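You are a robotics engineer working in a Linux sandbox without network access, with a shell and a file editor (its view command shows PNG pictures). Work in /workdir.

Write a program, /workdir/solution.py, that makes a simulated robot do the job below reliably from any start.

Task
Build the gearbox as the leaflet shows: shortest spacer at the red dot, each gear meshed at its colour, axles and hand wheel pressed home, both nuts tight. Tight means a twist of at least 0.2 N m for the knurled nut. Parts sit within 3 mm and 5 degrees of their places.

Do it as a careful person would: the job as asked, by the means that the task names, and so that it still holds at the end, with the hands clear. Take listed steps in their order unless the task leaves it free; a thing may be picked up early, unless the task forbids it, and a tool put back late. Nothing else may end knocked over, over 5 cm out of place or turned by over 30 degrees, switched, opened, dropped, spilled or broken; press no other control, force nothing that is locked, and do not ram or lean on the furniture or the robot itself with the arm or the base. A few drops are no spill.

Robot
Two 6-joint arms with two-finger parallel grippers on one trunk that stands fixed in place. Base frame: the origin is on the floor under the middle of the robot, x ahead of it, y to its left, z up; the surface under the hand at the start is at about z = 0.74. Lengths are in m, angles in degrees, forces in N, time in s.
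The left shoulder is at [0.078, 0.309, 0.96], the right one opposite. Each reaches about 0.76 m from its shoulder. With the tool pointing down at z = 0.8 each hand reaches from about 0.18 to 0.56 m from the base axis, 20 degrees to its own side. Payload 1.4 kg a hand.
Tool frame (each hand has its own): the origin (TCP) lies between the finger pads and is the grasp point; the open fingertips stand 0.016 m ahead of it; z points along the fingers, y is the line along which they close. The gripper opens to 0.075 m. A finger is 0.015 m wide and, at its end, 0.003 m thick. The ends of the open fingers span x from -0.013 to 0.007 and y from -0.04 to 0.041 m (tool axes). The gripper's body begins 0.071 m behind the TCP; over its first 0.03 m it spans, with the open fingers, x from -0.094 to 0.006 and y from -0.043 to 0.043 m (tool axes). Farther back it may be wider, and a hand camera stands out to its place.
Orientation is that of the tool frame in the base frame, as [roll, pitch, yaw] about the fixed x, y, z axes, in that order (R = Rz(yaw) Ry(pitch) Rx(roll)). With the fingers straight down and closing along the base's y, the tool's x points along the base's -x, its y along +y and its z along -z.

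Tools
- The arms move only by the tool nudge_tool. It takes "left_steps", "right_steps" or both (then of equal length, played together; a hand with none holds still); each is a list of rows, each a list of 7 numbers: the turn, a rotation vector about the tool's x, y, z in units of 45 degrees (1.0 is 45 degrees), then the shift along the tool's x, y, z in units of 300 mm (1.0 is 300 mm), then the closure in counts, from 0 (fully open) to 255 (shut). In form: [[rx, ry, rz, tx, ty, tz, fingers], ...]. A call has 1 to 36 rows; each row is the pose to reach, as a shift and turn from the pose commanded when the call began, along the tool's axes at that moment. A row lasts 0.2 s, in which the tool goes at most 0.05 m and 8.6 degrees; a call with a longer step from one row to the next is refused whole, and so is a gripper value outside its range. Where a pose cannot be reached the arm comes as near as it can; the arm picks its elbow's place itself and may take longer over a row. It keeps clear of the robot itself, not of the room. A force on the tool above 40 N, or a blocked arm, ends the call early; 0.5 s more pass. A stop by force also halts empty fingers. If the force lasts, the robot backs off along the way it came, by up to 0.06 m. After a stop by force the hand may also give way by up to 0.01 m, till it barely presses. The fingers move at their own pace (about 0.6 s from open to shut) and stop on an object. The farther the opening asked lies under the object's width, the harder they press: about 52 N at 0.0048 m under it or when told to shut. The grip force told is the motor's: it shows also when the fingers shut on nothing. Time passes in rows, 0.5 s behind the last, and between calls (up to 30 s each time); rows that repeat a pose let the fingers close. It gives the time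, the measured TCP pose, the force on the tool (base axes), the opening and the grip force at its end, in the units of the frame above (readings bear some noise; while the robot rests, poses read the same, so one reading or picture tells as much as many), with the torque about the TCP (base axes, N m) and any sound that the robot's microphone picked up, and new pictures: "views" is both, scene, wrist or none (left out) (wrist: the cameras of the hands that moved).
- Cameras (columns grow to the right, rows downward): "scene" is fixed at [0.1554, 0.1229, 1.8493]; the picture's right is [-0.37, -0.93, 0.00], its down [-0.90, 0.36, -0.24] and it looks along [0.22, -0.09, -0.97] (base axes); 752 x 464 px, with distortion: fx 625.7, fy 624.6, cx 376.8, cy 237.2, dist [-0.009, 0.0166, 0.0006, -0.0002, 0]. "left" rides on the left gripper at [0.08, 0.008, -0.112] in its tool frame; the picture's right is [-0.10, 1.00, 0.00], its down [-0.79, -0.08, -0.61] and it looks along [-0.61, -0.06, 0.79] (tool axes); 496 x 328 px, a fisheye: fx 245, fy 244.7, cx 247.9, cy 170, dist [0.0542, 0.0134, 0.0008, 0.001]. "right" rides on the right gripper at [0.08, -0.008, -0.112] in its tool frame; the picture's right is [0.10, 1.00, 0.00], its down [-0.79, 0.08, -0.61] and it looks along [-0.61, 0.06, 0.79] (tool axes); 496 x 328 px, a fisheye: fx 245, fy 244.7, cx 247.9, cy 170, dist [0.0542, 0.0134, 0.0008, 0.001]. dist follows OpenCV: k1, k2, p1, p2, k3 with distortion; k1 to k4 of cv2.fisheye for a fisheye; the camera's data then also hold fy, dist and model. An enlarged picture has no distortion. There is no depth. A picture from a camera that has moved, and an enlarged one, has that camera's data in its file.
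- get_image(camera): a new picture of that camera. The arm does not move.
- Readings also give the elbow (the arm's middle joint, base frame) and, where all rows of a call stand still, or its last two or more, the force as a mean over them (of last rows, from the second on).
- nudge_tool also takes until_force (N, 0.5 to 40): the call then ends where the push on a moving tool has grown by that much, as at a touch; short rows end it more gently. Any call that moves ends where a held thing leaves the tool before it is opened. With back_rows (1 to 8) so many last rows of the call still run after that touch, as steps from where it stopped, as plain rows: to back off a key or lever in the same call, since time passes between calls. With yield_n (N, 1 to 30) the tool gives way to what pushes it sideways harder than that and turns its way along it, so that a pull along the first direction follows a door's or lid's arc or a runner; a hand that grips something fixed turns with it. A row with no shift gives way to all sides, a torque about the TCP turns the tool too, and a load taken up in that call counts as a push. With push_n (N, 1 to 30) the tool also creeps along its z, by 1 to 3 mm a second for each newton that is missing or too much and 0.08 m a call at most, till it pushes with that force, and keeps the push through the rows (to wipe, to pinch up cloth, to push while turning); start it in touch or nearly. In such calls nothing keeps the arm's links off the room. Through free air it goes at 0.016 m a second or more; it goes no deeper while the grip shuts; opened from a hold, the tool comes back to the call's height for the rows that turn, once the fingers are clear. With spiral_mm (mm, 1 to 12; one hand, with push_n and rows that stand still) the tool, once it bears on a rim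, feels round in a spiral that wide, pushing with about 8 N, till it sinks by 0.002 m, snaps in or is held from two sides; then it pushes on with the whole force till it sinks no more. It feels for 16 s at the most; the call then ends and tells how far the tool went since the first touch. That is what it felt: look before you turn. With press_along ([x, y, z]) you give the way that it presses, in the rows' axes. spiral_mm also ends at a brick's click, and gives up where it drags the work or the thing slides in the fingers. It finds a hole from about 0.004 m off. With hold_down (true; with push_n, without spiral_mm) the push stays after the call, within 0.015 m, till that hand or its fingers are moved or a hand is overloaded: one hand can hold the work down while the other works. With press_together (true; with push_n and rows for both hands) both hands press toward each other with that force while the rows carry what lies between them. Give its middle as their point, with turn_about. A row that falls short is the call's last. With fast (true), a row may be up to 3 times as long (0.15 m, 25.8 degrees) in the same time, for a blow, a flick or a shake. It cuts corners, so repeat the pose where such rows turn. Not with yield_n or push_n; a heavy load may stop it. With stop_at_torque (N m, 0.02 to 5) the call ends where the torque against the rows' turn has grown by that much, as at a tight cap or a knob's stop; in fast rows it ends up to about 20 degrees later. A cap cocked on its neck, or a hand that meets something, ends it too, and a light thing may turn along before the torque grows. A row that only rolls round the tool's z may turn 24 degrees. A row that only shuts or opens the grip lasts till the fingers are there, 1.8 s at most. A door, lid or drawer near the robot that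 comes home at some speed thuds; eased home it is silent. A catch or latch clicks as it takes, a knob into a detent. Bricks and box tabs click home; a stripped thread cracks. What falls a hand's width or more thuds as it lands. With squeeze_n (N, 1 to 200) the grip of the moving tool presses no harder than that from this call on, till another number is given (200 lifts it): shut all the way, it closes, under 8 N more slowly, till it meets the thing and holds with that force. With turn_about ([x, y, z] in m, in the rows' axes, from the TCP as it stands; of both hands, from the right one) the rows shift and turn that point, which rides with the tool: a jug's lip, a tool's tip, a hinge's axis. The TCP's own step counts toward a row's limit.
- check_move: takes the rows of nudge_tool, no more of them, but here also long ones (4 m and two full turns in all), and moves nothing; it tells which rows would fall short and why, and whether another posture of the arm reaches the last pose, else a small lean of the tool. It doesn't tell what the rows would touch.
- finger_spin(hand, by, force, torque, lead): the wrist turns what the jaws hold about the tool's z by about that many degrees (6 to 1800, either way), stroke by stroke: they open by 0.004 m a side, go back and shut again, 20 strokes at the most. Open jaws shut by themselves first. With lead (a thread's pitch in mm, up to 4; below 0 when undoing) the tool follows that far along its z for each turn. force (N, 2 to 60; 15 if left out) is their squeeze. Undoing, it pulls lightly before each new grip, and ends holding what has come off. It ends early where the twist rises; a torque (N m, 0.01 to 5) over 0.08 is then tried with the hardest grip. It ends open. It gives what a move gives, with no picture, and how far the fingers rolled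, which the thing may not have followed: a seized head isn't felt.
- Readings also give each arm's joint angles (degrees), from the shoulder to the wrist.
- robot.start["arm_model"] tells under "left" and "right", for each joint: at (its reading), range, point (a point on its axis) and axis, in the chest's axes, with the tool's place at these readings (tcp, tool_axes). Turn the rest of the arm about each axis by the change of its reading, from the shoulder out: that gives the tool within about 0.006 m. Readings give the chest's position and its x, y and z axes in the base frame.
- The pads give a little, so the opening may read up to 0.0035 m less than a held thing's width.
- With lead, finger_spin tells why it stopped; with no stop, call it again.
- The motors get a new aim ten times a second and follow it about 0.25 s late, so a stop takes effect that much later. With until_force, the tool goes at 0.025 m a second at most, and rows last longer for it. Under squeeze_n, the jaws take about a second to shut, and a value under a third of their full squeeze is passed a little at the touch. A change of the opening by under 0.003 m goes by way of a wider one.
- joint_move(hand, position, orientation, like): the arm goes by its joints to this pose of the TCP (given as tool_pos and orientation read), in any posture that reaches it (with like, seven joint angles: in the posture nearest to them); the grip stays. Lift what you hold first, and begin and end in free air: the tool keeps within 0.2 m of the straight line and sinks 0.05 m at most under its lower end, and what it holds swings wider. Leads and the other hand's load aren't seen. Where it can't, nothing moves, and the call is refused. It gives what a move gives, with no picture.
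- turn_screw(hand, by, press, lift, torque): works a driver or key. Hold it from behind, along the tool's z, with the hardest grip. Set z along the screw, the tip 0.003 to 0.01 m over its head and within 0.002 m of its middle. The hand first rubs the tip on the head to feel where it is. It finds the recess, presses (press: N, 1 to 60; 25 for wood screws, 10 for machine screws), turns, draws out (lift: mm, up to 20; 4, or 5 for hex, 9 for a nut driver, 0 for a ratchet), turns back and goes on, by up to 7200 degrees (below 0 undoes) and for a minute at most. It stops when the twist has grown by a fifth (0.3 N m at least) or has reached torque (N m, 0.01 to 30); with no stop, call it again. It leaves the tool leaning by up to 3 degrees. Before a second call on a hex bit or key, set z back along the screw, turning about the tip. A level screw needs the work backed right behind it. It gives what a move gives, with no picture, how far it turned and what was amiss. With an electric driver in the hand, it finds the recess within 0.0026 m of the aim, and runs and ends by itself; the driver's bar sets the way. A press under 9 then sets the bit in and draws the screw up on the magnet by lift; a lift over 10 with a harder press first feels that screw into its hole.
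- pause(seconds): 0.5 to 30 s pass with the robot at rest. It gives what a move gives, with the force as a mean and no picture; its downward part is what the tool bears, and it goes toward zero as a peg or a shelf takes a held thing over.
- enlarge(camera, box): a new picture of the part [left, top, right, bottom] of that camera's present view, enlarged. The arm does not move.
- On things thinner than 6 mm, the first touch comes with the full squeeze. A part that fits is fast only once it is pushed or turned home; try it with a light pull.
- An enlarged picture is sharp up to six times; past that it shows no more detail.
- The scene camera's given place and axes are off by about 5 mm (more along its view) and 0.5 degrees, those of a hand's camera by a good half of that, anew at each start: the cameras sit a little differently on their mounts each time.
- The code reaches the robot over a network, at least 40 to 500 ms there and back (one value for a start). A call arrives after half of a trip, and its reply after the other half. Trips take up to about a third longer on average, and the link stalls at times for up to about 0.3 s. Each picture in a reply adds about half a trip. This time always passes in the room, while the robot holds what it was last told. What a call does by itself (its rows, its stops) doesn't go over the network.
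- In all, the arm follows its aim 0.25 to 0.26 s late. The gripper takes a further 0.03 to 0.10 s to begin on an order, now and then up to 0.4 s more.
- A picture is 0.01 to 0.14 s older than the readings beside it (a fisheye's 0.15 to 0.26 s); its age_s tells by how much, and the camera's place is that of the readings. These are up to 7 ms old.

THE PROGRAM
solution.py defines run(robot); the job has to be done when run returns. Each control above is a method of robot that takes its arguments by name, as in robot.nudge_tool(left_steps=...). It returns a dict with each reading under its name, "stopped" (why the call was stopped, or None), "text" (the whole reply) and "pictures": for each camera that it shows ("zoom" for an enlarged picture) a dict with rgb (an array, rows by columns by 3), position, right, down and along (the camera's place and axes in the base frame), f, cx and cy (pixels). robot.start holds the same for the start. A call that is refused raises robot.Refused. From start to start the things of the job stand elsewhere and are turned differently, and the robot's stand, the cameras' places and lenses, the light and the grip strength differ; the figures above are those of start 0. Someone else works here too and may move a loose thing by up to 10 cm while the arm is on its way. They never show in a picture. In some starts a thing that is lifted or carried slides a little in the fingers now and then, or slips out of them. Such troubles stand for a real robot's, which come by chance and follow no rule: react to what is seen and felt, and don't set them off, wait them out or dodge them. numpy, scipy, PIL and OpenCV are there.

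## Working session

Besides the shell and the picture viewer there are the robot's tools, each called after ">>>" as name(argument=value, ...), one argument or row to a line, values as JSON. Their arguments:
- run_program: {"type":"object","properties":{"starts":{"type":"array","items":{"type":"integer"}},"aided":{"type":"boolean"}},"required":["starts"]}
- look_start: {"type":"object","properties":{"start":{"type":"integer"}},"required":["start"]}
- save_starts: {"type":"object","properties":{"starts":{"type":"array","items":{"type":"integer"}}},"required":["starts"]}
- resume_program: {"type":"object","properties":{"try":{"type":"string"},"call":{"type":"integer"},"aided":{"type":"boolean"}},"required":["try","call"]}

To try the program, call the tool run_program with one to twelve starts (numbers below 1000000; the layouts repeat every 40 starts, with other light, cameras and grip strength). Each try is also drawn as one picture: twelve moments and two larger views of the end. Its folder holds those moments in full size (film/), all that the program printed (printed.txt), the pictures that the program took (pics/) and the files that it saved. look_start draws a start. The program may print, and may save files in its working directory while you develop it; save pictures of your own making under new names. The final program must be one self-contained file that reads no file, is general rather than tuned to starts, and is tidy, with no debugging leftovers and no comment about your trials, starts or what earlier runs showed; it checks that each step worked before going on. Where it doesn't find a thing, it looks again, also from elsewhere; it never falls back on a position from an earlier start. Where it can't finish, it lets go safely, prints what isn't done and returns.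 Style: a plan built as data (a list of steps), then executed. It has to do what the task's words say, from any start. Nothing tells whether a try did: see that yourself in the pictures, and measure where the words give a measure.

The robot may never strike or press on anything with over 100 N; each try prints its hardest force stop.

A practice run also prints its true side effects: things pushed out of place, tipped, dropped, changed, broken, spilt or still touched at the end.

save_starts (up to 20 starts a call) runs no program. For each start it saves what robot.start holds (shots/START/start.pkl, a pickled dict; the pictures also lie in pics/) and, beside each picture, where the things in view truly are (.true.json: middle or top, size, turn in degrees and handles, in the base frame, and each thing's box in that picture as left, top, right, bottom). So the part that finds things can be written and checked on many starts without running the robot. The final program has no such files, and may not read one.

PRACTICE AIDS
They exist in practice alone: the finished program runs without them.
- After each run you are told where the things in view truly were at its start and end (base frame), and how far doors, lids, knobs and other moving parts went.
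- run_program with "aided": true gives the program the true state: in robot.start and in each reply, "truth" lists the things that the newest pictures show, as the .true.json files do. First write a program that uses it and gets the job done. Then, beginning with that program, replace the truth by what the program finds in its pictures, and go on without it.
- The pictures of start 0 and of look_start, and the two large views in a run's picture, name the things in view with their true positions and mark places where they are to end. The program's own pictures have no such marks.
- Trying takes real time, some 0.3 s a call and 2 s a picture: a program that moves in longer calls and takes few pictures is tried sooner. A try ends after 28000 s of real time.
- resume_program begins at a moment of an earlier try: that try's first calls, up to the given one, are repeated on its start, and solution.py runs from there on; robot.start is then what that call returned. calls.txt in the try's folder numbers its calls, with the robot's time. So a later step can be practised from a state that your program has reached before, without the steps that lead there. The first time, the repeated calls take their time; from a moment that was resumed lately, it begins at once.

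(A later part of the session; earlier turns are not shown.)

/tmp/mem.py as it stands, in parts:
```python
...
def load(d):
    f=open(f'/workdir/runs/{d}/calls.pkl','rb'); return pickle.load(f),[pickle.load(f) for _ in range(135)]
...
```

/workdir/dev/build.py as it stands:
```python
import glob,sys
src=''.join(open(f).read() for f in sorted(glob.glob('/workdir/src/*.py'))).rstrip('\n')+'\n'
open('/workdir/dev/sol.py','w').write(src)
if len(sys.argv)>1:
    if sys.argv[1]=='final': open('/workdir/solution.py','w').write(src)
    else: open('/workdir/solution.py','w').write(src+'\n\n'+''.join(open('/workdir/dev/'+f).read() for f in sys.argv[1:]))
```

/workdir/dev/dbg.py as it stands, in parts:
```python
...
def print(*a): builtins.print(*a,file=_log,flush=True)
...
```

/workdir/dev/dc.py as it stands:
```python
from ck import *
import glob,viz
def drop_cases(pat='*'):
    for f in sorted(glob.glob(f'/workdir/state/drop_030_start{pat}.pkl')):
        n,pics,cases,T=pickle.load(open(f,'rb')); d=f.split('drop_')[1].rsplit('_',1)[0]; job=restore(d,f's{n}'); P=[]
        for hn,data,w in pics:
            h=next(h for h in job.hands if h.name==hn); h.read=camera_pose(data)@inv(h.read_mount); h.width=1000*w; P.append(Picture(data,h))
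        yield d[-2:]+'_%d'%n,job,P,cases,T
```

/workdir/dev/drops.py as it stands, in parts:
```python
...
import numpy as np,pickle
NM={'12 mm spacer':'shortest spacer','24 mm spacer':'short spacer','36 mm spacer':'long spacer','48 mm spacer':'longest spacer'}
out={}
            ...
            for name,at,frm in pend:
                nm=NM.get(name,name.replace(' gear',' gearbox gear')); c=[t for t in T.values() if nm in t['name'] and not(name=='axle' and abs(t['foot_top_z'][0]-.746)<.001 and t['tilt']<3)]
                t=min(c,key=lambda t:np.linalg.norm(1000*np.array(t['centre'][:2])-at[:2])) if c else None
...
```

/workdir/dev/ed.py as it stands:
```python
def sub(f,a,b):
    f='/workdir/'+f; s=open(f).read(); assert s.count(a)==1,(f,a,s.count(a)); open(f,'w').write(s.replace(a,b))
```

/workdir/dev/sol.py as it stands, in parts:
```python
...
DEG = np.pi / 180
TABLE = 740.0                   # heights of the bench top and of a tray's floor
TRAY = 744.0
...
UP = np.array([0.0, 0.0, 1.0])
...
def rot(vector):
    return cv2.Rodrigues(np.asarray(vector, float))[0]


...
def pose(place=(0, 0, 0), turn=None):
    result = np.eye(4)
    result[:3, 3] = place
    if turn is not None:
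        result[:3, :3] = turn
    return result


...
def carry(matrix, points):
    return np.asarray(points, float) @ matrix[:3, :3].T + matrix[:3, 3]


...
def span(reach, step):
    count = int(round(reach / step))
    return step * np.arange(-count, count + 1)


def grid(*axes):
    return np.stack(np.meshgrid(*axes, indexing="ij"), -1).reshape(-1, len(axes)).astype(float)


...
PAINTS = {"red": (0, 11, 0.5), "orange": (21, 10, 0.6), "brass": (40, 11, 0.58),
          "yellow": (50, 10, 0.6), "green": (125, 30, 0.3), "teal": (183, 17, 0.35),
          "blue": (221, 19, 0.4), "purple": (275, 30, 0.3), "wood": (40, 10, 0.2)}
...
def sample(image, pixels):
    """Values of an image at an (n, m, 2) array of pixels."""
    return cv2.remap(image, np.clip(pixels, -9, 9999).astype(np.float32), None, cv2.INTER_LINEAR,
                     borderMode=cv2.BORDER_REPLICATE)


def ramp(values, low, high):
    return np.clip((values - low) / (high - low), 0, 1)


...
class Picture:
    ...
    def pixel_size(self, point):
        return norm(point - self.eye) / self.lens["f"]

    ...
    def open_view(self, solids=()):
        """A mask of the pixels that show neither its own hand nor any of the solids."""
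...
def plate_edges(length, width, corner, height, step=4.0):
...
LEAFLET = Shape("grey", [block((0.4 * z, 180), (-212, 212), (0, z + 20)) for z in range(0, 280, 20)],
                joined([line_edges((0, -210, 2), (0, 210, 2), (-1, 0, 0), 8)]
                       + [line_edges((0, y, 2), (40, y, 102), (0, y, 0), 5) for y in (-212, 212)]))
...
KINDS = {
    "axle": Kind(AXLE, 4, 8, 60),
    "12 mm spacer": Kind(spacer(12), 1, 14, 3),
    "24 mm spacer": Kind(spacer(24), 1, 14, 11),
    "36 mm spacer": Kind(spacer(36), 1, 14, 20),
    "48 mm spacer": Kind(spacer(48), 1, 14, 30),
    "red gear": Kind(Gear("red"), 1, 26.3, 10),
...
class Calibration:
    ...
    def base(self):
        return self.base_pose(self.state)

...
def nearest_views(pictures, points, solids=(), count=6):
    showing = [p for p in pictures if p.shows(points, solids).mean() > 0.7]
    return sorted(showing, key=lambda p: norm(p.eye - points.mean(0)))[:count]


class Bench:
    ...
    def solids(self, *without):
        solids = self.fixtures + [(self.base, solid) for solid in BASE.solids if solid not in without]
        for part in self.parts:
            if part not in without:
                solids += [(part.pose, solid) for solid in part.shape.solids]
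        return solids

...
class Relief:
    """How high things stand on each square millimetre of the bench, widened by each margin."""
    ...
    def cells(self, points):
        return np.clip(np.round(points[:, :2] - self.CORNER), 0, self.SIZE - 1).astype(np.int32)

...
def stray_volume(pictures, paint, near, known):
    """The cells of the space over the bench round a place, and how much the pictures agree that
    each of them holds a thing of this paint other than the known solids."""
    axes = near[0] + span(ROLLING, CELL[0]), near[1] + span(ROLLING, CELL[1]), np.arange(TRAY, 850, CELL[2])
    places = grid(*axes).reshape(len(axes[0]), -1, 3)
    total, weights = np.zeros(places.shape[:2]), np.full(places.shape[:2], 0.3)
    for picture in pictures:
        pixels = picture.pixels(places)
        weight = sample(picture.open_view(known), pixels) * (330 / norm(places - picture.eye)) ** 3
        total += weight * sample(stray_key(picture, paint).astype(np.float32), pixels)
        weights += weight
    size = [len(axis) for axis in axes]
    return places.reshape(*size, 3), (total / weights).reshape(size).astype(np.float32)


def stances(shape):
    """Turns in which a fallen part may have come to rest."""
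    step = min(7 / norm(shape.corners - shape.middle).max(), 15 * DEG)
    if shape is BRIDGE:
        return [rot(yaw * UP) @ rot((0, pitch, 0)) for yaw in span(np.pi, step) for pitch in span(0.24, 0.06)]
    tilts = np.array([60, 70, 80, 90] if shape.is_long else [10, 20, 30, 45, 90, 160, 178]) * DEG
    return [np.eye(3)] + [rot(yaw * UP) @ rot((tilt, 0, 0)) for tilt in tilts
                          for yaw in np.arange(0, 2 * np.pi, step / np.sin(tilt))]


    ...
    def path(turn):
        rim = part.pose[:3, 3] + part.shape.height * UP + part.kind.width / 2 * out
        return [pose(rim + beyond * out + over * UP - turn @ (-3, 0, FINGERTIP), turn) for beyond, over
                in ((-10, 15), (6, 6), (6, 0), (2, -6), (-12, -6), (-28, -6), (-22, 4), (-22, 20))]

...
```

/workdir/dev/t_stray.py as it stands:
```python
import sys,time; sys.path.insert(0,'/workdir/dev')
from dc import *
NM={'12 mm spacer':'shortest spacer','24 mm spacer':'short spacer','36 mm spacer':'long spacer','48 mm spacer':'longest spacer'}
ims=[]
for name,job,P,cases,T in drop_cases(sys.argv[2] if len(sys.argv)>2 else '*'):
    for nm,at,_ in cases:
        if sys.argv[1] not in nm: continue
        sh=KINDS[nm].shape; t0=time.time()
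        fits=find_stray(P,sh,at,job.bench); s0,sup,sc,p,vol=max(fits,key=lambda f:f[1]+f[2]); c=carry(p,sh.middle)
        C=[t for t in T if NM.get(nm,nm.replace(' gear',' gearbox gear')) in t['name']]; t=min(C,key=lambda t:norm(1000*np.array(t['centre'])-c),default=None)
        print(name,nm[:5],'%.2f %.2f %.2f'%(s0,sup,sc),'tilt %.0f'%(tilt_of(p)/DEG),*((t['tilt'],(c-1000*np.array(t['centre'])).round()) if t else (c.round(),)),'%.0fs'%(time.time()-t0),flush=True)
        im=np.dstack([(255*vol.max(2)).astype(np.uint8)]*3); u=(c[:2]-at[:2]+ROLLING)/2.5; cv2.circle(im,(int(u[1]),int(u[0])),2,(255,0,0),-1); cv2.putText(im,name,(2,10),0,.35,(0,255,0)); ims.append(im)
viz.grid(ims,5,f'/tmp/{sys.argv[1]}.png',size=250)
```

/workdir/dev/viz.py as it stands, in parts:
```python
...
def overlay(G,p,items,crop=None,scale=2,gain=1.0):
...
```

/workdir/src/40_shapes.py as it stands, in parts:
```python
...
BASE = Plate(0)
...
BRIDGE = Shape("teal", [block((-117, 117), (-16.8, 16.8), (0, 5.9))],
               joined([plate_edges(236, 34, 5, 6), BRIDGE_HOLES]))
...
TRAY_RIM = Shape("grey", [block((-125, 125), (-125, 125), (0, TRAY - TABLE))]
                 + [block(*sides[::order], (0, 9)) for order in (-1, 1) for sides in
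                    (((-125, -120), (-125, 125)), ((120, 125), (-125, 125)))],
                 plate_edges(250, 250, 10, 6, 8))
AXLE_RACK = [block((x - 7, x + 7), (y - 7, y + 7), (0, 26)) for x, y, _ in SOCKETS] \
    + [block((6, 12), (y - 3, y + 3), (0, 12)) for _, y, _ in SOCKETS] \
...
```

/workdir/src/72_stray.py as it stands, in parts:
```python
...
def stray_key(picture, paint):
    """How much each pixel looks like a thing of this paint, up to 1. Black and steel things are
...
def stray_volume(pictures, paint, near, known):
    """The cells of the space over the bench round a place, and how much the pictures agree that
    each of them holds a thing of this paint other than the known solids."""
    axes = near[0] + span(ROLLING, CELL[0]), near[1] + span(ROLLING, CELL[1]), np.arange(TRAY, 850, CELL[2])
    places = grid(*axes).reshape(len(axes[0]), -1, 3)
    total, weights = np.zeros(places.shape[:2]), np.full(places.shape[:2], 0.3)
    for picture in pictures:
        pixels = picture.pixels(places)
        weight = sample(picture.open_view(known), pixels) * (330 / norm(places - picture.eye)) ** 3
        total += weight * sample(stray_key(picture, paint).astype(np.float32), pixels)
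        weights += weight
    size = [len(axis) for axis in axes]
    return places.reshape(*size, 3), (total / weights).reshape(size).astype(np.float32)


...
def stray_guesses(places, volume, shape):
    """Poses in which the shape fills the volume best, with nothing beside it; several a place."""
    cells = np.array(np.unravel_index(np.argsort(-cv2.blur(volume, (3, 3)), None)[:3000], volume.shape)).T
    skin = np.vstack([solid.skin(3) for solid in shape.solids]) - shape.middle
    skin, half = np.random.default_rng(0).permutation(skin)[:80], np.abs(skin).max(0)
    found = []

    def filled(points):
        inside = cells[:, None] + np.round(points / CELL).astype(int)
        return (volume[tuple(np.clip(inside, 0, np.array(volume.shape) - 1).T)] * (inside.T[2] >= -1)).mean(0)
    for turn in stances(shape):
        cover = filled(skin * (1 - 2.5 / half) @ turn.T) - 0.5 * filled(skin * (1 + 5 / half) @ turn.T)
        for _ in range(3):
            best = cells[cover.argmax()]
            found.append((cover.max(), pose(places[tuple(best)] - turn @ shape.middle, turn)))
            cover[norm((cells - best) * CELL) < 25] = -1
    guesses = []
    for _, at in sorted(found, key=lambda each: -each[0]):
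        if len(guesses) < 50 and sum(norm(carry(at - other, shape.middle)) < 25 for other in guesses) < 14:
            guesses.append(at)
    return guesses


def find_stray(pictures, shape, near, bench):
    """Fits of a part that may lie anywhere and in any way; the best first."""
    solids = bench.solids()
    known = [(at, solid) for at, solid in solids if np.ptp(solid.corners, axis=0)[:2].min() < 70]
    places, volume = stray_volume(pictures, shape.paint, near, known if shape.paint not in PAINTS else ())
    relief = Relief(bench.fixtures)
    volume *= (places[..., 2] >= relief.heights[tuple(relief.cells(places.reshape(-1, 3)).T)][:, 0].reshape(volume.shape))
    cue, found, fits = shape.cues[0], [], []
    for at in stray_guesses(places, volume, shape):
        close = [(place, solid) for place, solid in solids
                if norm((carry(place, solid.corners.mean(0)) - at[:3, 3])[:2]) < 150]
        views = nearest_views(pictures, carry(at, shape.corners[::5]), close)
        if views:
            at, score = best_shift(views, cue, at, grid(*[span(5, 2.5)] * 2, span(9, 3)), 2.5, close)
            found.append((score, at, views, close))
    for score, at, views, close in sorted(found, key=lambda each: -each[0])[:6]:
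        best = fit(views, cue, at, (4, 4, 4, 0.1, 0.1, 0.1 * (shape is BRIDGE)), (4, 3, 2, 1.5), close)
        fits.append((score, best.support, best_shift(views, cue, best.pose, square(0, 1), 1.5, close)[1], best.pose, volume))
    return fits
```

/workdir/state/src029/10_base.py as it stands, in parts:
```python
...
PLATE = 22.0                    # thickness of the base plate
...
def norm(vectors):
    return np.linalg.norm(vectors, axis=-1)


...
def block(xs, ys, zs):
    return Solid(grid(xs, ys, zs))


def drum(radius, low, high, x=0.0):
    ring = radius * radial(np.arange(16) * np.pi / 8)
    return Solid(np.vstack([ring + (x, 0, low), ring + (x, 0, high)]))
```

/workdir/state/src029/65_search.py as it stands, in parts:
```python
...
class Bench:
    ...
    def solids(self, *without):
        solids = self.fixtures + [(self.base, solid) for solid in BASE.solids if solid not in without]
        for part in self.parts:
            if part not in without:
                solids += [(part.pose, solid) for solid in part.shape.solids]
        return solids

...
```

View /tmp/a.png

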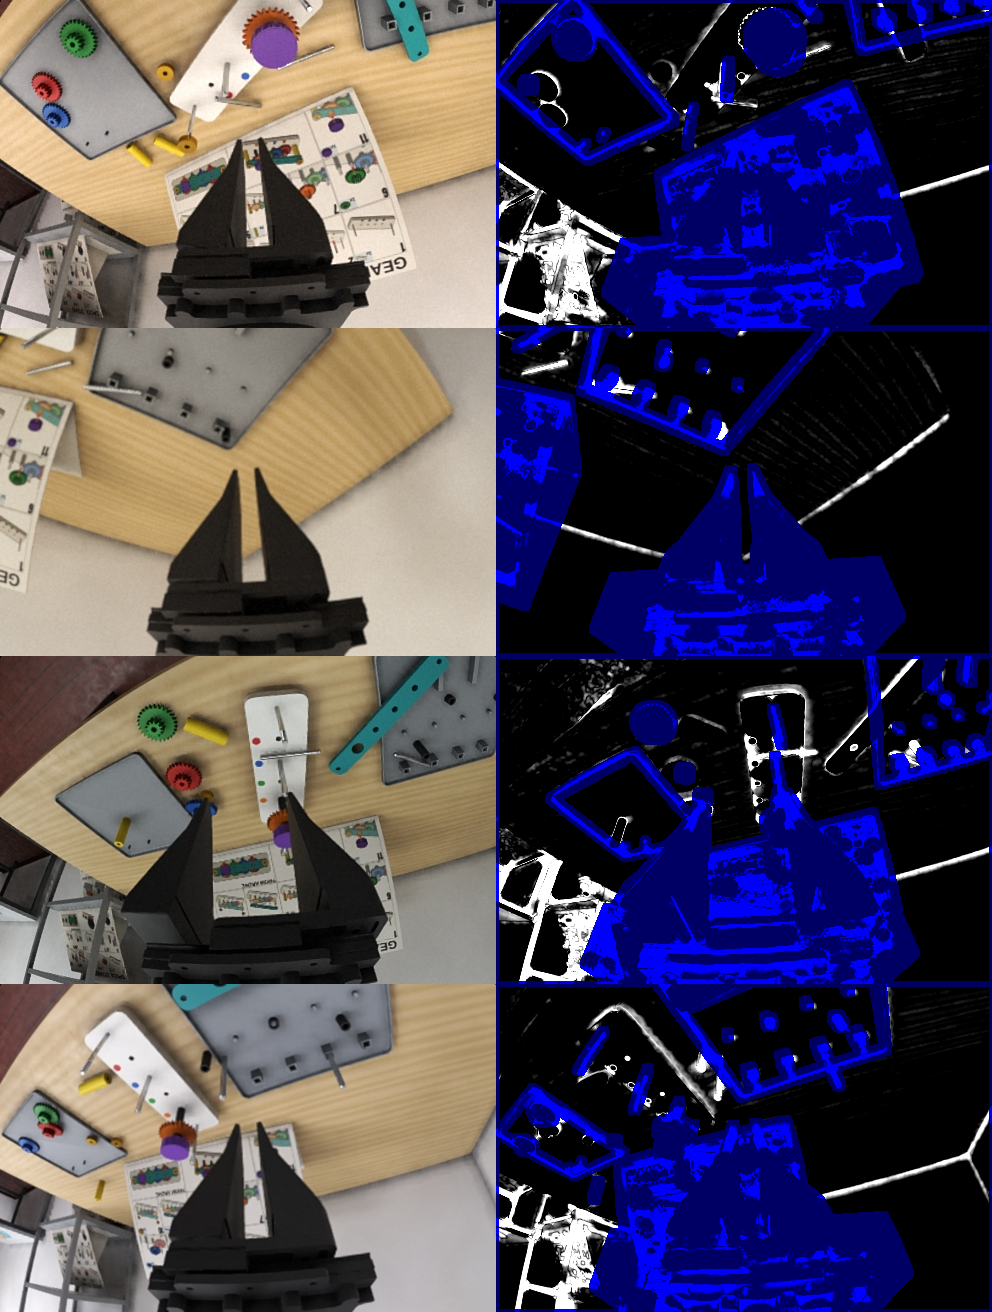

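```bash
cd /workdir; cat > /tmp/e.py <<'E'
import sys; sys.path.insert(0,'/workdir/dev')
from ed import sub
sub('src/72_stray.py','''        weight = sample(picture.open_view(known), pixels) * (330 / norm(places - picture.eye)) ** 3
        total += weight * sample(stray_key(picture, paint).astype(np.float32), pixels)
''','''        key = np.where(picture.open_view(known), stray_key(picture, paint), 0.15).astype(np.float32)
        weight = sample(picture.open_view(), pixels) * (330 / norm(places - picture.eye)) ** 3
        total += weight * sample(key, pixels)
''')
sub('src/72_stray.py','''    known = [(at, solid) for at, solid in solids if np.ptp(solid.corners, axis=0)[:2].min() < 70]
    places, volume = stray_volume(pictures, shape.paint, near, known if shape.paint not in PAINTS else ())
    relief = Relief(bench.fixtures)
    volume *= (places[..., 2] >= relief.heights[tuple(relief.cells(places.reshape(-1, 3)).T)][:, 0].reshape(volume.shape))
''','''    known = [(at, solid) for at, solid in solids if solid not in (BASE.solids[0], TRAY_RIM.solids[0])] \\
        + [(bench.base, solid) for solid in walls(125, 40, 1, (-PLATE, 0))]
    places, volume = stray_volume(pictures, shape.paint, near, known)
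''')
sub('src/10_base.py','''def drum(''','''def walls(x, y, thickness, zs):
    return [block(xs, ys, zs) for side in (-1, 1) for xs, ys in
            (((side * x, side * (x - thickness)), (-y, y)), ((-x, x), (side * y, side * (y - thickness))))]


def drum(''')
sub('src/40_shapes.py','''                 + [block(*sides[::order], (0, 9)) for order in (-1, 1) for sides in
                    (((-125, -120), (-125, 125)), ((120, 125), (-125, 125)))],
                 plate_edges(250, 250, 10, 6, 8))''','''                 + walls(125, 125, 5, (0, 9)), plate_edges(250, 250, 10, 6, 8))''')
E
python3 /tmp/e.py; python3 dev/build.py; export OMP_NUM_THREADS=1; (python3 dev/t_stray.py axle > /tmp/o1 2>&1 &  python3 dev/t_stray.py gear > /tmp/o2 2>&1; wait); cat /tmp/o1 /tmp/o2
```

```text
40_354 axle 0.38 0.64 0.43 tilt 70 0 [ 48. -21. -38.] 4s
40_433 axle 0.35 0.53 0.32 tilt 91 1 [-59.  87. -44.] 4s
41_312 axle 0.34 0.61 0.34 tilt 83 0 [ 30.   2. -27.] 3s
41_386 axle 0.39 0.86 0.42 tilt 91 90 [-16.   7.  -3.] 4s
42_363 axle 0.46 0.87 0.52 tilt 88 90 [ 9.  6. -4.] 4s
42_450 axle 0.42 0.73 0.42 tilt 89 90 [ 8.  6. -2.] 4s
45_383 axle 0.33 0.51 0.34 tilt 87 0 [ 20. -20. -42.] 4s
45_479 axle 0.37 0.84 0.37 tilt 1 0 [ 1. -5. -1.] 4s
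46_326 axle 0.41 0.82 0.48 tilt 91 90 [ 0. -1. -1.] 4s
46_413 axle 0.51 0.79 0.52 tilt 91 90 [ 0. -1. -6.] 4s
48_355 axle 0.39 0.51 0.43 tilt 94 0 [  9.  31. -30.] 4s
48_436 axle 0.42 0.64 0.42 tilt 81 75 [-10.   5.  -5.] 4s
49_362 axle 0.37 0.78 0.44 tilt 98 0 [-30.  -6. -33.] 3s
49_443 axle 0.34 0.60 0.35 tilt 85 90 [-5. -3. -3.] 4s
52_368 axle 0.39 0.76 0.51 tilt 77 103 [-7. 16.  0.] 4s
52_449 axle 0.40 0.74 0.41 tilt 76 103 [-7.  9. -1.] 4s
54_345 axle 0.32 0.48 0.21 tilt 76 90 [-11. -34. -24.] 3s
54_422 axle 0.39 0.72 0.38 tilt 90 90 [-7.  1. -1.] 4s
56_338 axle 0.29 0.72 0.42 tilt 59 0 [-51.  17. -48.] 3s
56_421 axle 0.38 0.56 0.34 tilt 93 90 [ 47. -23.   3.] 4s
40_354 red g 0.18 0.20 0.15 tilt 94 9 [-175.   64.   72.] 2s
40_433 blue  0.06 0.13 0.07 tilt 31 0 [-92. 133.  88.] 3s
41_312 red g 0.12 0.24 0.07 tilt 95 0 [-146.  174.   93.] 2s
41_386 blue  0.10 0.18 0.10 tilt 91 0 [-38. 153.  85.] 3s
42_363 red g 0.19 0.18 0.11 tilt 168 0 [-161.   81.   65.] 2s
42_450 blue  0.36 0.44 0.40 tilt 40 18 [10.  7.  2.] 3s
45_383 red g 0.12 0.18 0.08 tilt 46 11 [-197.    0.   86.] 2s
45_479 blue  0.03 0.11 0.03 tilt 91 14 [-116.   -6.   86.] 3s
46_326 red g 0.09 0.12 0.08 tilt 42 0 [-210.   60.   61.] 3s
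46_413 blue  0.73 0.86 0.74 tilt 27 24 [ 0. -3. -1.] 3s
48_355 red g 0.56 0.55 0.74 tilt 4 180 [-5.  2. 13.] 3s
48_436 blue  0.10 0.21 0.11 tilt 79 0 [-40.   2.  53.] 3s
49_362 red g 0.17 0.18 0.13 tilt 40 0 [-220.   89.   68.] 2s
49_443 blue  0.76 0.82 0.74 tilt 176 180 [-5. -5. -0.] 2s
52_368 red g 0.24 0.33 0.27 tilt 48 0 [-1. -3.  8.] 3s
52_449 blue  0.83 0.85 0.65 tilt 5 0 [5. 9. 0.] 3s
54_345 red g 0.31 0.42 0.30 tilt 43 0 [ 8. -1. -8.] 3s
54_422 blue  0.57 0.83 0.79 tilt 19 17 [-4.  1. -1.] 3s
56_338 red g 0.16 0.20 0.08 tilt 98 0 [-218. -150.   75.] 2s
56_421 blue  0.13 0.25 0.13 tilt 45 0 [-36. 176.   6.] 3s
```

```bash
cd /workdir; cat > /tmp/e.py <<'E'
import sys; sys.path.insert(0,'/workdir/dev')
from ed import sub
sub('src/72_stray.py','''(330 / norm(places - picture.eye)) ** 3''','''ramp(norm(places - picture.eye), 650, 350)''')
sub('src/72_stray.py','''np.full(places.shape[:2], 0.3)''','''np.full(places.shape[:2], 2.0)''')
sub('src/72_stray.py','''    known = [(at, solid) for at, solid in solids if solid not in (BASE.solids[0], TRAY_RIM.solids[0])] \\
        + [(bench.base, solid) for solid in walls(125, 40, 1, (-PLATE, 0))]
''','''    if shape.paint in PAINTS:
        known = [(at, solid) for at, solid in solids if solid in LEAFLET.solids + shape.solids]
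    else:
        known = [(at, solid) for at, solid in solids if solid not in (BASE.solids[0], TRAY_RIM.solids[0])] \\
            + [(bench.base, solid) for solid in walls(125, 40, 1, (-PLATE, 0))]
''')
sub('src/72_stray.py','''        for _ in range(3):
''','''        foot = places[tuple(cells.T)][:, 2] + (skin @ turn[2]).min()
        cover -= 0.002 * np.maximum(foot - TRAY, 0) + 0.02 * np.maximum(TABLE - foot, 0)
        for _ in range(3):
''')
sub('src/72_stray.py','''        return (volume[tuple(np.clip(inside, 0, np.array(volume.shape) - 1).T)] * (inside.T[2] >= -1)).mean(0)
''','''        return volume[tuple(np.clip(inside, 0, np.array(volume.shape) - 1).T)].mean(0)
''')
sub('dev/t_stray.py','''        C=[t for t''','''        c0=c; B=[t for t in T if 'base' in t['name']]; c=c-((job.bench.base[:3,3]-1000*np.array(B[0]['centre']))*(1,1,0) if B else 0)
        C=[t for t''')
sub('dev/t_stray.py','u=(c[:2]','u=(c0[:2]')
sub('dev/t_stray.py','ims.append(im)','''ims.append(im)
        v=nearest_views(P,c0[None],(),1); ims.append(viz.overlay(vars(sol),v[0],[(sh.cues[0],p)],40) if v else im)''')
sub('dev/t_stray.py','viz.grid(ims,5,f\'/tmp/{sys.argv[1]}.png\',size=250)','viz.grid(ims,8,f\'/tmp/{sys.argv[1]}.png\',size=180)')
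E
python3 /tmp/e.py; python3 dev/build.py; export OMP_NUM_THREADS=1; (python3 dev/t_stray.py axle > /tmp/o1 2>&1 &  python3 dev/t_stray.py gear > /tmp/o2 2>&1; wait); paste /tmp/o1 /tmp/o2
```

```text
40_354 axle 0.43 0.62 0.44 tilt 79 0 [ 53. -17. -35.] 3s	40_354 red g 0.72 0.77 0.78 tilt 171 9 [ -2.  -0. -15.] 3s
40_433 axle 0.36 0.68 0.34 tilt 2 0 [ 2. -3. -5.] 4s	40_433 blue  0.88 0.77 0.90 tilt 4 0 [-3. -1.  2.] 3s
41_312 axle 0.44 0.70 0.40 tilt 82 67 [-17. -11.  -4.] 3s	41_312 red g 0.77 0.75 0.67 tilt 17 0 [-3. -8. -8.] 3s
41_386 axle 0.39 0.86 0.42 tilt 91 90 [-9. -6. -3.] 4s	41_386 blue  0.92 0.73 0.89 tilt 5 0 [-2. -5.  1.] 3s
42_363 axle 0.50 0.83 0.50 tilt 90 90 [-1.  1. -2.] 4s	42_363 red g 0.80 0.75 0.75 tilt 6 0 [ 2. -1.  1.] 3s
42_450 axle 0.42 0.73 0.42 tilt 89 90 [-1.  2. -2.] 4s	42_450 blue  0.71 0.82 0.84 tilt 21 18 [-1.  1.  1.] 3s
45_383 axle 0.38 0.69 0.36 tilt 0 0 [ 2. -2. -1.] 4s	45_383 red g 0.80 0.82 0.78 tilt 168 11 [  0.  -0. -14.] 3s
45_479 axle 0.40 0.73 0.43 tilt 1 0 [ 3. -3. -7.] 4s	45_479 blue  0.70 0.76 0.89 tilt 16 14 [ 1. -4. -2.] 3s
46_326 axle 0.38 0.82 0.48 tilt 91 90 [-1. -1. -1.] 4s	46_326 red g 0.82 0.77 0.89 tilt 12 0 [-1. -2. -9.] 3s
46_413 axle 0.51 0.79 0.52 tilt 91 90 [-2. -1. -6.] 4s	46_413 blue  0.71 0.87 0.73 tilt 27 24 [-2. -3. -1.] 3s
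48_355 axle 0.39 0.50 0.42 tilt 94 0 [ 16.  28. -30.] 3s	48_355 red g 0.72 0.75 0.75 tilt 176 180 [ 0. -2.  1.] 3s
48_436 axle 0.42 0.64 0.42 tilt 81 75 [-3.  2. -5.] 4s	48_436 blue  0.82 0.77 0.89 tilt 6 0 [-0. -0.  2.] 3s
49_362 axle 0.36 0.77 0.42 tilt 94 0 [-29. -42. -30.] 3s	49_362 red g 0.75 0.78 0.71 tilt 6 0 [-1. -1.  1.] 3s
49_443 axle 0.34 0.60 0.35 tilt 85 90 [-4.  0. -3.] 4s	49_443 blue  0.73 0.85 0.75 tilt 176 180 [-4. -2.  1.] 2s
52_368 axle 0.37 0.79 0.47 tilt 77 103 [-6.  4. -2.] 4s	52_368 red g 0.86 0.79 0.77 tilt 6 0 [ 2. -3.  2.] 2s
52_449 axle 0.36 0.78 0.54 tilt 85 103 [-9.  1. -0.] 3s	52_449 blue  0.69 0.85 0.65 tilt 5 0 [4. 1. 0.] 2s
54_345 axle 0.21 0.43 0.22 tilt 72 90 [-21. -36.  -0.] 3s	54_345 red g 0.74 0.80 0.74 tilt 177 0 [ -1.  -1. -15.] 3s
54_422 axle 0.33 0.60 0.32 tilt 82 90 [ -8. 115. -18.] 3s	54_422 blue  0.66 0.85 0.77 tilt 18 17 [-1.  0. -1.] 3s
56_338 axle 0.44 0.69 0.47 tilt 70 0 [-47.  22. -43.] 3s	56_338 red g 0.82 0.72 0.75 tilt 5 0 [-1. -0. -1.] 3s
56_421 axle 0.38 0.56 0.34 tilt 93 90 [ 47. -18.   3.] 4s	56_421 blue  0.84 0.71 0.91 tilt 5 0 [ 0. -1. -2.] 3s
```

View /tmp/axle.png

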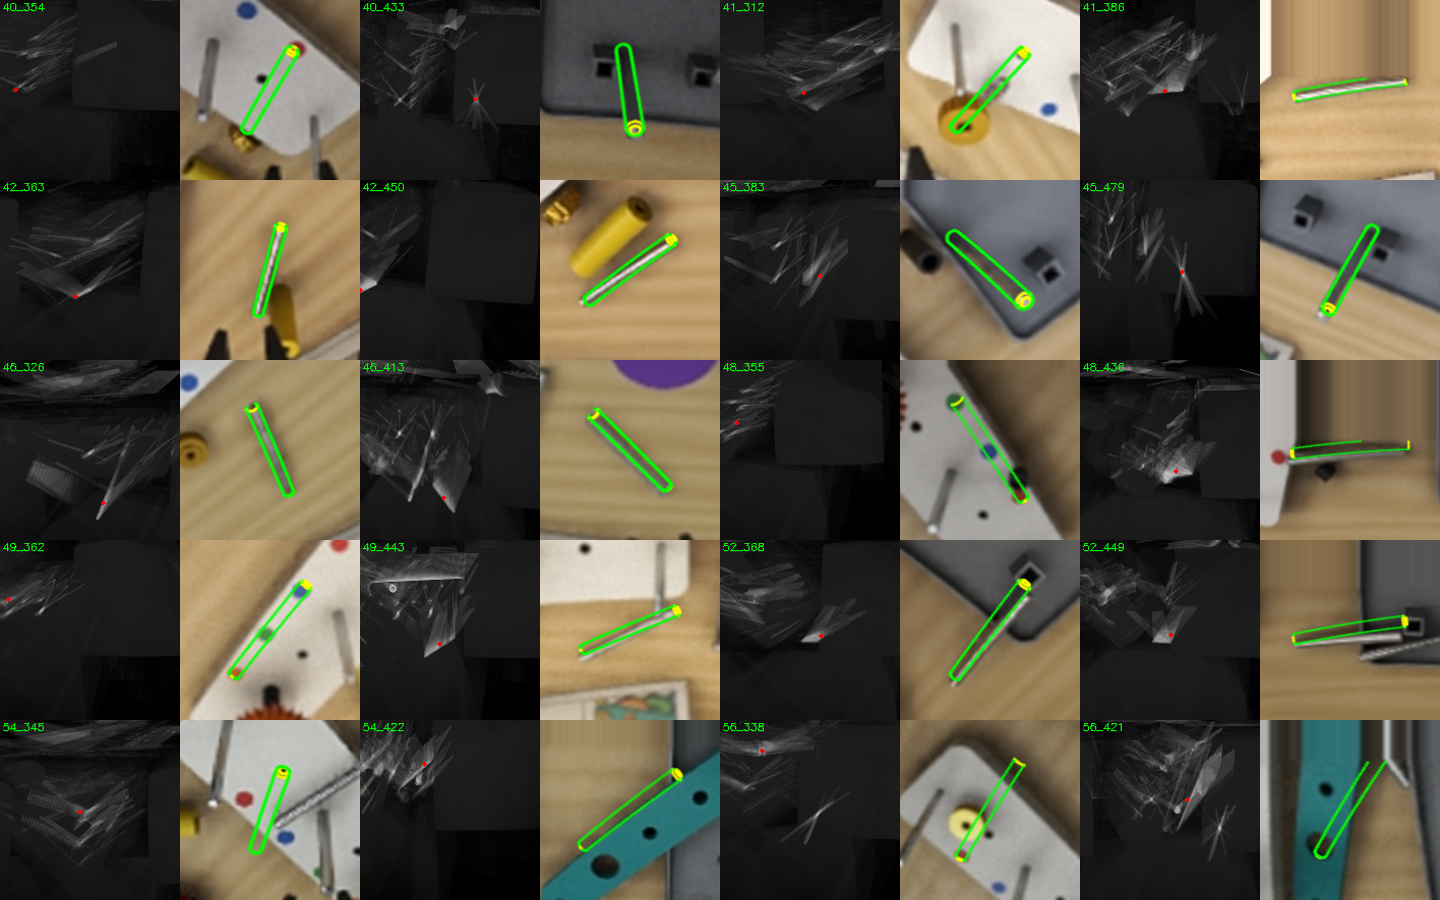

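```bash
cd /workdir; cat > src/72_stray.py <<'E'
# ---------------------------------------------------------------- finding a fallen part

CELL = np.array([2.5, 2.5, 4.0])
ROLLING = 220.0                 # how far a part may get from where it was lost
BASE_SIDES = walls(125, 40, 1, (-PLATE, 0)) + [block((-65, 65), (-35, -27), (-1, 0))]


def stray_key(picture, paint, near, bench):
    """How much each pixel looks like a thing of this paint that is not yet known, up to 1. Black
    and steel things are told by being narrow and unlike what lies on both their sides."""
    def unless(key, solids):
        return np.where(picture.open_view(solids), key, 0.15).astype(np.float32)

    alike = LEAFLET.solids + [solid for kind in KINDS.values() if kind.shape.paint == paint
                              for solid in kind.shape.solids]
    known = [(at, solid) for at, solid in bench.solids() if solid in alike]
    if paint in PAINTS:
        return unless(picture.key(paint), known)
    colours = np.log(picture.rgb / picture.hand.white + 10).astype(np.float32)
    width = 3 + int((30 if paint == "black" else 11) / picture.pixel_size(near))
    darker, lighter = (cv2.morphologyEx(colours, way, np.ones((width, width)))
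                       for way in (cv2.MORPH_BLACKHAT, cv2.MORPH_TOPHAT))
    grey = ramp(np.ptp(colours, axis=2), 0.5, 0.3)
    if paint == "black":
        return unless(grey * ramp(darker.min(2), 0.4, 1.0), known)
    key = np.maximum(unless(ramp(darker.max(2), 0.1, 0.3), bench.solids(*FLOORS)),
                     ramp(lighter.max(2), 0.1, 0.3))
    return unless(grey * key, known + [(bench.base, solid) for solid in BASE.solids[1:] + BASE_SIDES])


def stray_volume(pictures, paint, near, reach, bench):
    """The cells of the space over the bench round a place, and how much the pictures agree that
    each of them holds an unknown thing of this paint."""
    axes = near[0] + span(reach, CELL[0]), near[1] + span(reach, CELL[1]), np.arange(TABLE, 860, CELL[2])
    places = grid(*axes).reshape(len(axes[0]), -1, 3)
    total, weights = np.zeros(places.shape[:2]), np.full(places.shape[:2], len(pictures) / 7)
    for picture in pictures:
        pixels = picture.pixels(places)
        weight = sample(picture.open_view(), pixels) * ramp(norm(places - picture.eye), 650, 350)
        total += weight * sample(stray_key(picture, paint, np.r_[near[:2], TRAY], bench), pixels)
        weights += weight
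    size = [len(axis) for axis in axes]
    return places.reshape(*size, 3), (total / weights).reshape(size).astype(np.float32)


def stances(shape):
    """Turns in which a fallen part may have come to rest."""
    step = min(7 / norm(shape.corners - shape.middle).max(), 15 * DEG)
    if shape is BRIDGE:
        return [rot(yaw * UP) @ rot((0, pitch, 0)) for yaw in span(np.pi, step) for pitch in span(0.24, 0.06)]
    tilts = np.array([60, 70, 80, 90] if shape.is_long else [10, 20, 30, 45, 90, 135, 160, 178]) * DEG
    return [np.eye(3)] + [rot(yaw * UP) @ rot((tilt, 0, 0)) for tilt in tilts
                          for yaw in np.arange(0, 2 * np.pi, step / np.sin(tilt))]


def stray_guesses(pictures, shape, near, reach, bench):
    """Poses in which the shape fills what shows of its paint, with none beside it; the best first."""
    places, volume = stray_volume(pictures, shape.paint, near, reach, bench)
    merit = cv2.blur(volume, (3, 3)) - 0.5 * cv2.blur(volume, (25, 25)) - 0.002 * places[..., 2]
    cells = np.array(np.unravel_index(np.argsort(-merit, None)[:4000], volume.shape)).T
    skin = np.vstack([solid.skin(3) for solid in shape.solids]) - shape.middle
    skin, half = np.random.default_rng(0).permutation(skin)[:80], np.abs(skin).max(0)
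    middles, found = places[tuple(cells.T)], []

    def filled(points):
        inside = np.clip(cells[:, None] + np.round(points / CELL).astype(int), 0, np.array(volume.shape) - 1)
        return volume[tuple(inside.T)].mean(0)
    for turn in stances(shape):
        foot = middles[:, 2] + (skin @ turn[2]).min()
        cover = filled(skin * (1 - 2.5 / half) @ turn.T) - 0.7 * filled(skin * (1 + 5 / half) @ turn.T) \
            - 0.001 * np.maximum(foot - TRAY, 0) - 0.02 * np.maximum(TABLE - 2 - foot, 0)
        for _ in range(4):
            middle = middles[cover.argmax()]
            found.append((cover.max(), pose(middle - turn @ shape.middle, turn)))
            cover[norm(middles - middle) < 25] = -1
    return [at for _, at in sorted(found, key=lambda each: -each[0])]


def stray_places(pictures, shape, near, bench):
    places = []
    for at in stray_guesses(pictures, shape, near, ROLLING, bench):
        if all(norm(carry(at, shape.middle) - other) > 40 for other in places):
            places.append(carry(at, shape.middle))
    return places[:5]


E
cat > /tmp/e.py <<'E'
import sys; sys.path.insert(0,'/workdir/dev')
from ed import sub
sub('src/65_search.py','''        solids = self.fixtures + [(self.base, solid) for solid in BASE.solids if solid not in without]
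''','''        solids = self.fixtures + [(self.base, solid) for solid in BASE.solids]
        solids = [(at, solid) for at, solid in solids if solid not in without]
''')
sub('src/40_shapes.py','''AXLE_RACK = ''','''FLOORS = (BASE.solids[0], TRAY_RIM.solids[0])
AXLE_RACK = ''')
E
python3 /tmp/e.py
cat > dev/t_stray.py <<'E'
import sys,time; sys.path.insert(0,'/workdir/dev')
from dc import *
NM={'12 mm spacer':'shortest spacer','24 mm spacer':'short spacer','36 mm spacer':'long spacer','48 mm spacer':'longest spacer'}
R={}
for name,job,P,cases,T in drop_cases(sys.argv[2] if len(sys.argv)>2 else '*'):
    for nm,at,_ in cases:
        if not any(k in nm for k in sys.argv[1].split(',')): continue
        sh=KINDS[nm].shape; t0=time.time(); b=job.bench
        B=[t for t in T if 'base' in t['name']]; off=(b.base[:3,3]-1000*np.array(B[0]['centre']))*(1,1,0) if B else 0
        C=[1000*np.array(t['centre'])+off for t in T if NM.get(nm,nm.replace(' gear',' gearbox gear')) in t['name']]
        C=[c for c in C if all(norm(c-carry(p.pose,p.shape.middle))>10 for p in b.parts if p.name==nm)]
        pl=stray_places(P,sh,at,b); d=[min([norm(p-c) for c in C],default=999) for p in pl]; r=next((i for i,x in enumerate(d) if x<28),'-')
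        R.setdefault(nm.split()[-1],[]).append('%s:%s'%(name,'?' if not C else r if r=='-' else '%d(%.0f)'%(r,d[r])))
for k,v in R.items(): print(k,*v)
print(time.time()-t0)
E
python3 dev/build.py; export OMP_NUM_THREADS=1; (python3 dev/t_stray.py axle,spacer,nut > /tmp/o1 2>&1 &  python3 dev/t_stray.py gear,pillar,bridge > /tmp/o2 2>&1; wait); cat /tmp/o1 /tmp/o2
```

```text
nut 40_354:? 40_433:? 41_312:? 42_363:? 42_450:? 45_383:? 46_326:? 46_413:? 48_355:0(4) 48_436:0(4) 49_362:? 49_443:? 52_368:? 52_449:? 56_338:? 56_421:?
axle 40_354:0(7) 40_433:0(13) 41_312:- 41_386:2(13) 42_363:1(2) 42_450:0(3) 45_383:- 45_479:- 46_326:0(0) 46_413:0(4) 48_355:0(2) 48_436:0(7) 49_362:0(10) 49_443:3(2) 52_368:1(6) 52_449:0(3) 54_345:- 54_422:0(10) 56_338:- 56_421:0(14)
spacer 40_354:0(3) 41_312:0(19) 42_363:0(5) 45_383:0(4) 46_326:0(2) 48_355:0(5) 49_362:0(7) 52_368:0(1) 54_345:0(5) 56_338:0(2)
1.6926417350769043
gear 40_354:0(2) 40_433:0(1) 41_312:0(9) 41_386:0(6) 42_363:0(2) 42_450:0(6) 45_383:0(4) 45_479:0(4) 46_326:0(4) 46_413:0(4) 48_355:0(13) 48_436:0(3) 49_362:0(2) 49_443:2(14) 52_368:0(3) 52_449:0(7) 54_345:0(12) 54_422:0(3) 56_338:0(1) 56_421:0(1)
pillar 40_354:0(4) 40_433:0(3) 41_312:0(6) 41_386:0(6) 42_363:0(5) 42_450:0(3) 45_383:0(4) 45_479:0(3) 46_326:0(8) 46_413:0(7) 48_355:0(5) 48_436:0(5) 49_362:0(5) 49_443:0(2) 52_368:0(5) 52_449:0(4) 54_345:0(3) 54_422:0(2) 56_338:0(3) 56_421:0(2)
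bridge 40_433:0(4) 41_386:1(13) 42_450:1(16) 45_479:0(12) 46_413:0(14) 48_436:1(20) 49_443:0(7) 52_449:2(16) 54_422:0(26) 56_421:0(5)
1.74284029006958
```

```bash
cd /workdir; cat dev/fake.py dev/t_plan.py; grep -n "left the tool" runs/029_start12/log.txt runs/029_start18/calls.txt | head -3; python3 - <<'E'
import pickle
f=open('/workdir/runs/029_start18/calls.pkl','rb'); pickle.load(f); n=0
while True:
    try: name,k,r=pickle.load(f)
    except EOFError: break
    n+=1
    if isinstance(r,dict) and r.get('stopped'): print(n,r['text'][:900]); break
E
tail -n1 runs/029_*/log.txt | grep END
```

```text
"""logic smoke test: recorded calibration+survey, then perfect kinematics and vision"""
import sys; sys.path.insert(0,'/workdir/dev')
import sol, replay, time
from sol import *
class Fake(replay.Replay):
    live=False; calls=0
    def __getattr__(s,name):
        if not s.live: return super().__getattr__(name)
        def call(**k):
            s.calls+=1
            h=next(h for h in job.hands if h.name==k.get('camera') or h.name+'_steps' in k)
            if name!='nudge_tool':
                c=h.read@h.read_mount; d=dict(h.lens,position=c[:3,3]/1000,right=c[:3,0],down=c[:3,1],along=c[:3,2])
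                return dict(pictures={h.name:d,'zoom':d})
            rows=np.array(k[h.name+'_steps']); r=rows[-1]; p=h.aim@twist(np.r_[r[3:6]*300,r[:3]*45*DEG])
            d=np.diff(np.vstack([np.zeros(7),rows]),axis=0); assert norm(d[:,3:6]).max()*300<50 and norm(d[:,:3]).max()*45<8.6*1.6,d
            w=75*(1-r[6]/255); w=w if w>1 else job.route.part.kind.width-1.5; stop=None
            if 'stop_at_torque' in k:
                s.strokes+=1
                if s.strokes>16: p=h.read; stop='torque'
            return {'text':'','stopped':stop,h.name+'_tool_pos':p[:3,3]/1000,h.name+'_orientation':Rotation.from_matrix(p[:3,:3]).as_euler('xyz',degrees=True),h.name+'_grip_width':w/1000,h.name+'_ft_force':[0,0,0]}
        return call
for d in sys.argv[1:]:
    R=Fake(d); job=Job(R); t=time.time(); keep=sol.fit,sol.locate
    job.get_ready(); print(d,R.n,len(job.bench.parts),'%.0fs'%(time.time()-t)); R.live=True
    sol.fit=lambda p,sh,at,*a,**k:Fit(at,1,None); sol.locate=sol.fit
    for step in PLAN:
        R.strokes=0; job.attempt(step); print(step.part[:6],R.calls,job.route.hand.name[0],round(job.route.lean/DEG),end='; ',flush=True)
    job.leave(); print('%.0fs'%(time.time()-t)); sol.fit,sol.locate=keep
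import sys,time; sys.path.insert(0,'/workdir/dev')
from sol import *
import sol, st as S
for n in map(int,sys.argv[1:]):
    hands,cal,pics,truth=S.load_state(n,vars(sol)); t=time.time()
    b=Bench(cal.base); b.take_stock(pics,()); b2=Bench(cal.base); b2.take_stock(pics[9:16]+pics[25:],())
    out=[f'{n}: {len(b.parts)} {len(b2.parts)}',str([(p.name,round(d)) for p in b.parts for d in [min([norm(p.pose[:3,3]-q.pose[:3,3]) for q in b2.parts if q.name==p.name]+[999])] if d>4]),str([round(yaw_of(p.pose)/DEG) for p in b.parts+b2.parts if p.name=='bridge'])]
    for step in PLAN:
      for k in range(2):
        ps=[p for p in b.parts if p.name==step.part and p.seat is None]
        c,r,spot=min((plan_route(hands,p,step,b) for p in ps),key=lambda r:r[0])
        nm=step.part[:2]
        if c==np.inf: p=ps[0]; out.append(f'{nm}:NONE{p.pose[:2,3].round()}')
        else:
            p=r.part
            if c>4.5 or k: out.append(f'{nm}:{r.hand.name[0]}{r.lean/DEG:.0f}/{c:.0f}'+(f'd{r.drop}' if r.drop else '')+(f'h{r.high}' if r.high else '')+str(p.pose[:2,3].round()))
        if spot is None: break
        p.pose=p.rest=spot
      b.seat(p,upright(step.x,0,step.level))
    print(' '.join(out),'%.0fs'%(time.time()-t))
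412 time: 683.3
left_tool_pos: [0.4534, 0.1033, 0.9219]
left_orientation: [179.2, 13.3, 155.7]
left_ft_force: [-3.3, 1.3, -0.2]
left_moment: [-0.01, -0.04, 0.03]
left_grip_width: 0.0
left_grasp_force: 43.5
left_joint angles: [26.9, 36.1, 0.0, 69.4, 61.3, 91.4, 2.5]
left_elbow: [0.217, 0.2211, 1.173]
right_tool_pos: [0.2426, -0.426, 0.9918]
right_orientation: [178.8, -2.3, 179.4]
right_ft_force: [-0.4, -0.9, -0.2]
right_moment: [-0.02, 0.01, -0.01]
right_grip_width: 0.0235
right_grasp_force: 0.0
right_joint angles: [-29.2, -0.4, 0.0, 102.7, 80.3, 90.0, -28.6]
right_elbow: [0.076, -0.3091, 1.224]
left joints allow a turn about the tool's z of: [120.0, -120.0]
chest position: [0.0002, 0.0001, 0.9599]
chest axes: [[1.0, 0.0, 0.0], [0.0, 1.0, 0.0], [0.0, 0.0, 1.0]]
heard: thud
stopped in row 11 (left hand): the held thing left the tool; the commanded pose is now the measured one
END 784 2635
END 627 1600
END 1028 3627
END 756 2481
END 616 1619
END 770 2661
END 892 3123
END 733 2687
END 726 2563
END 720 2399
END 886 3038
```

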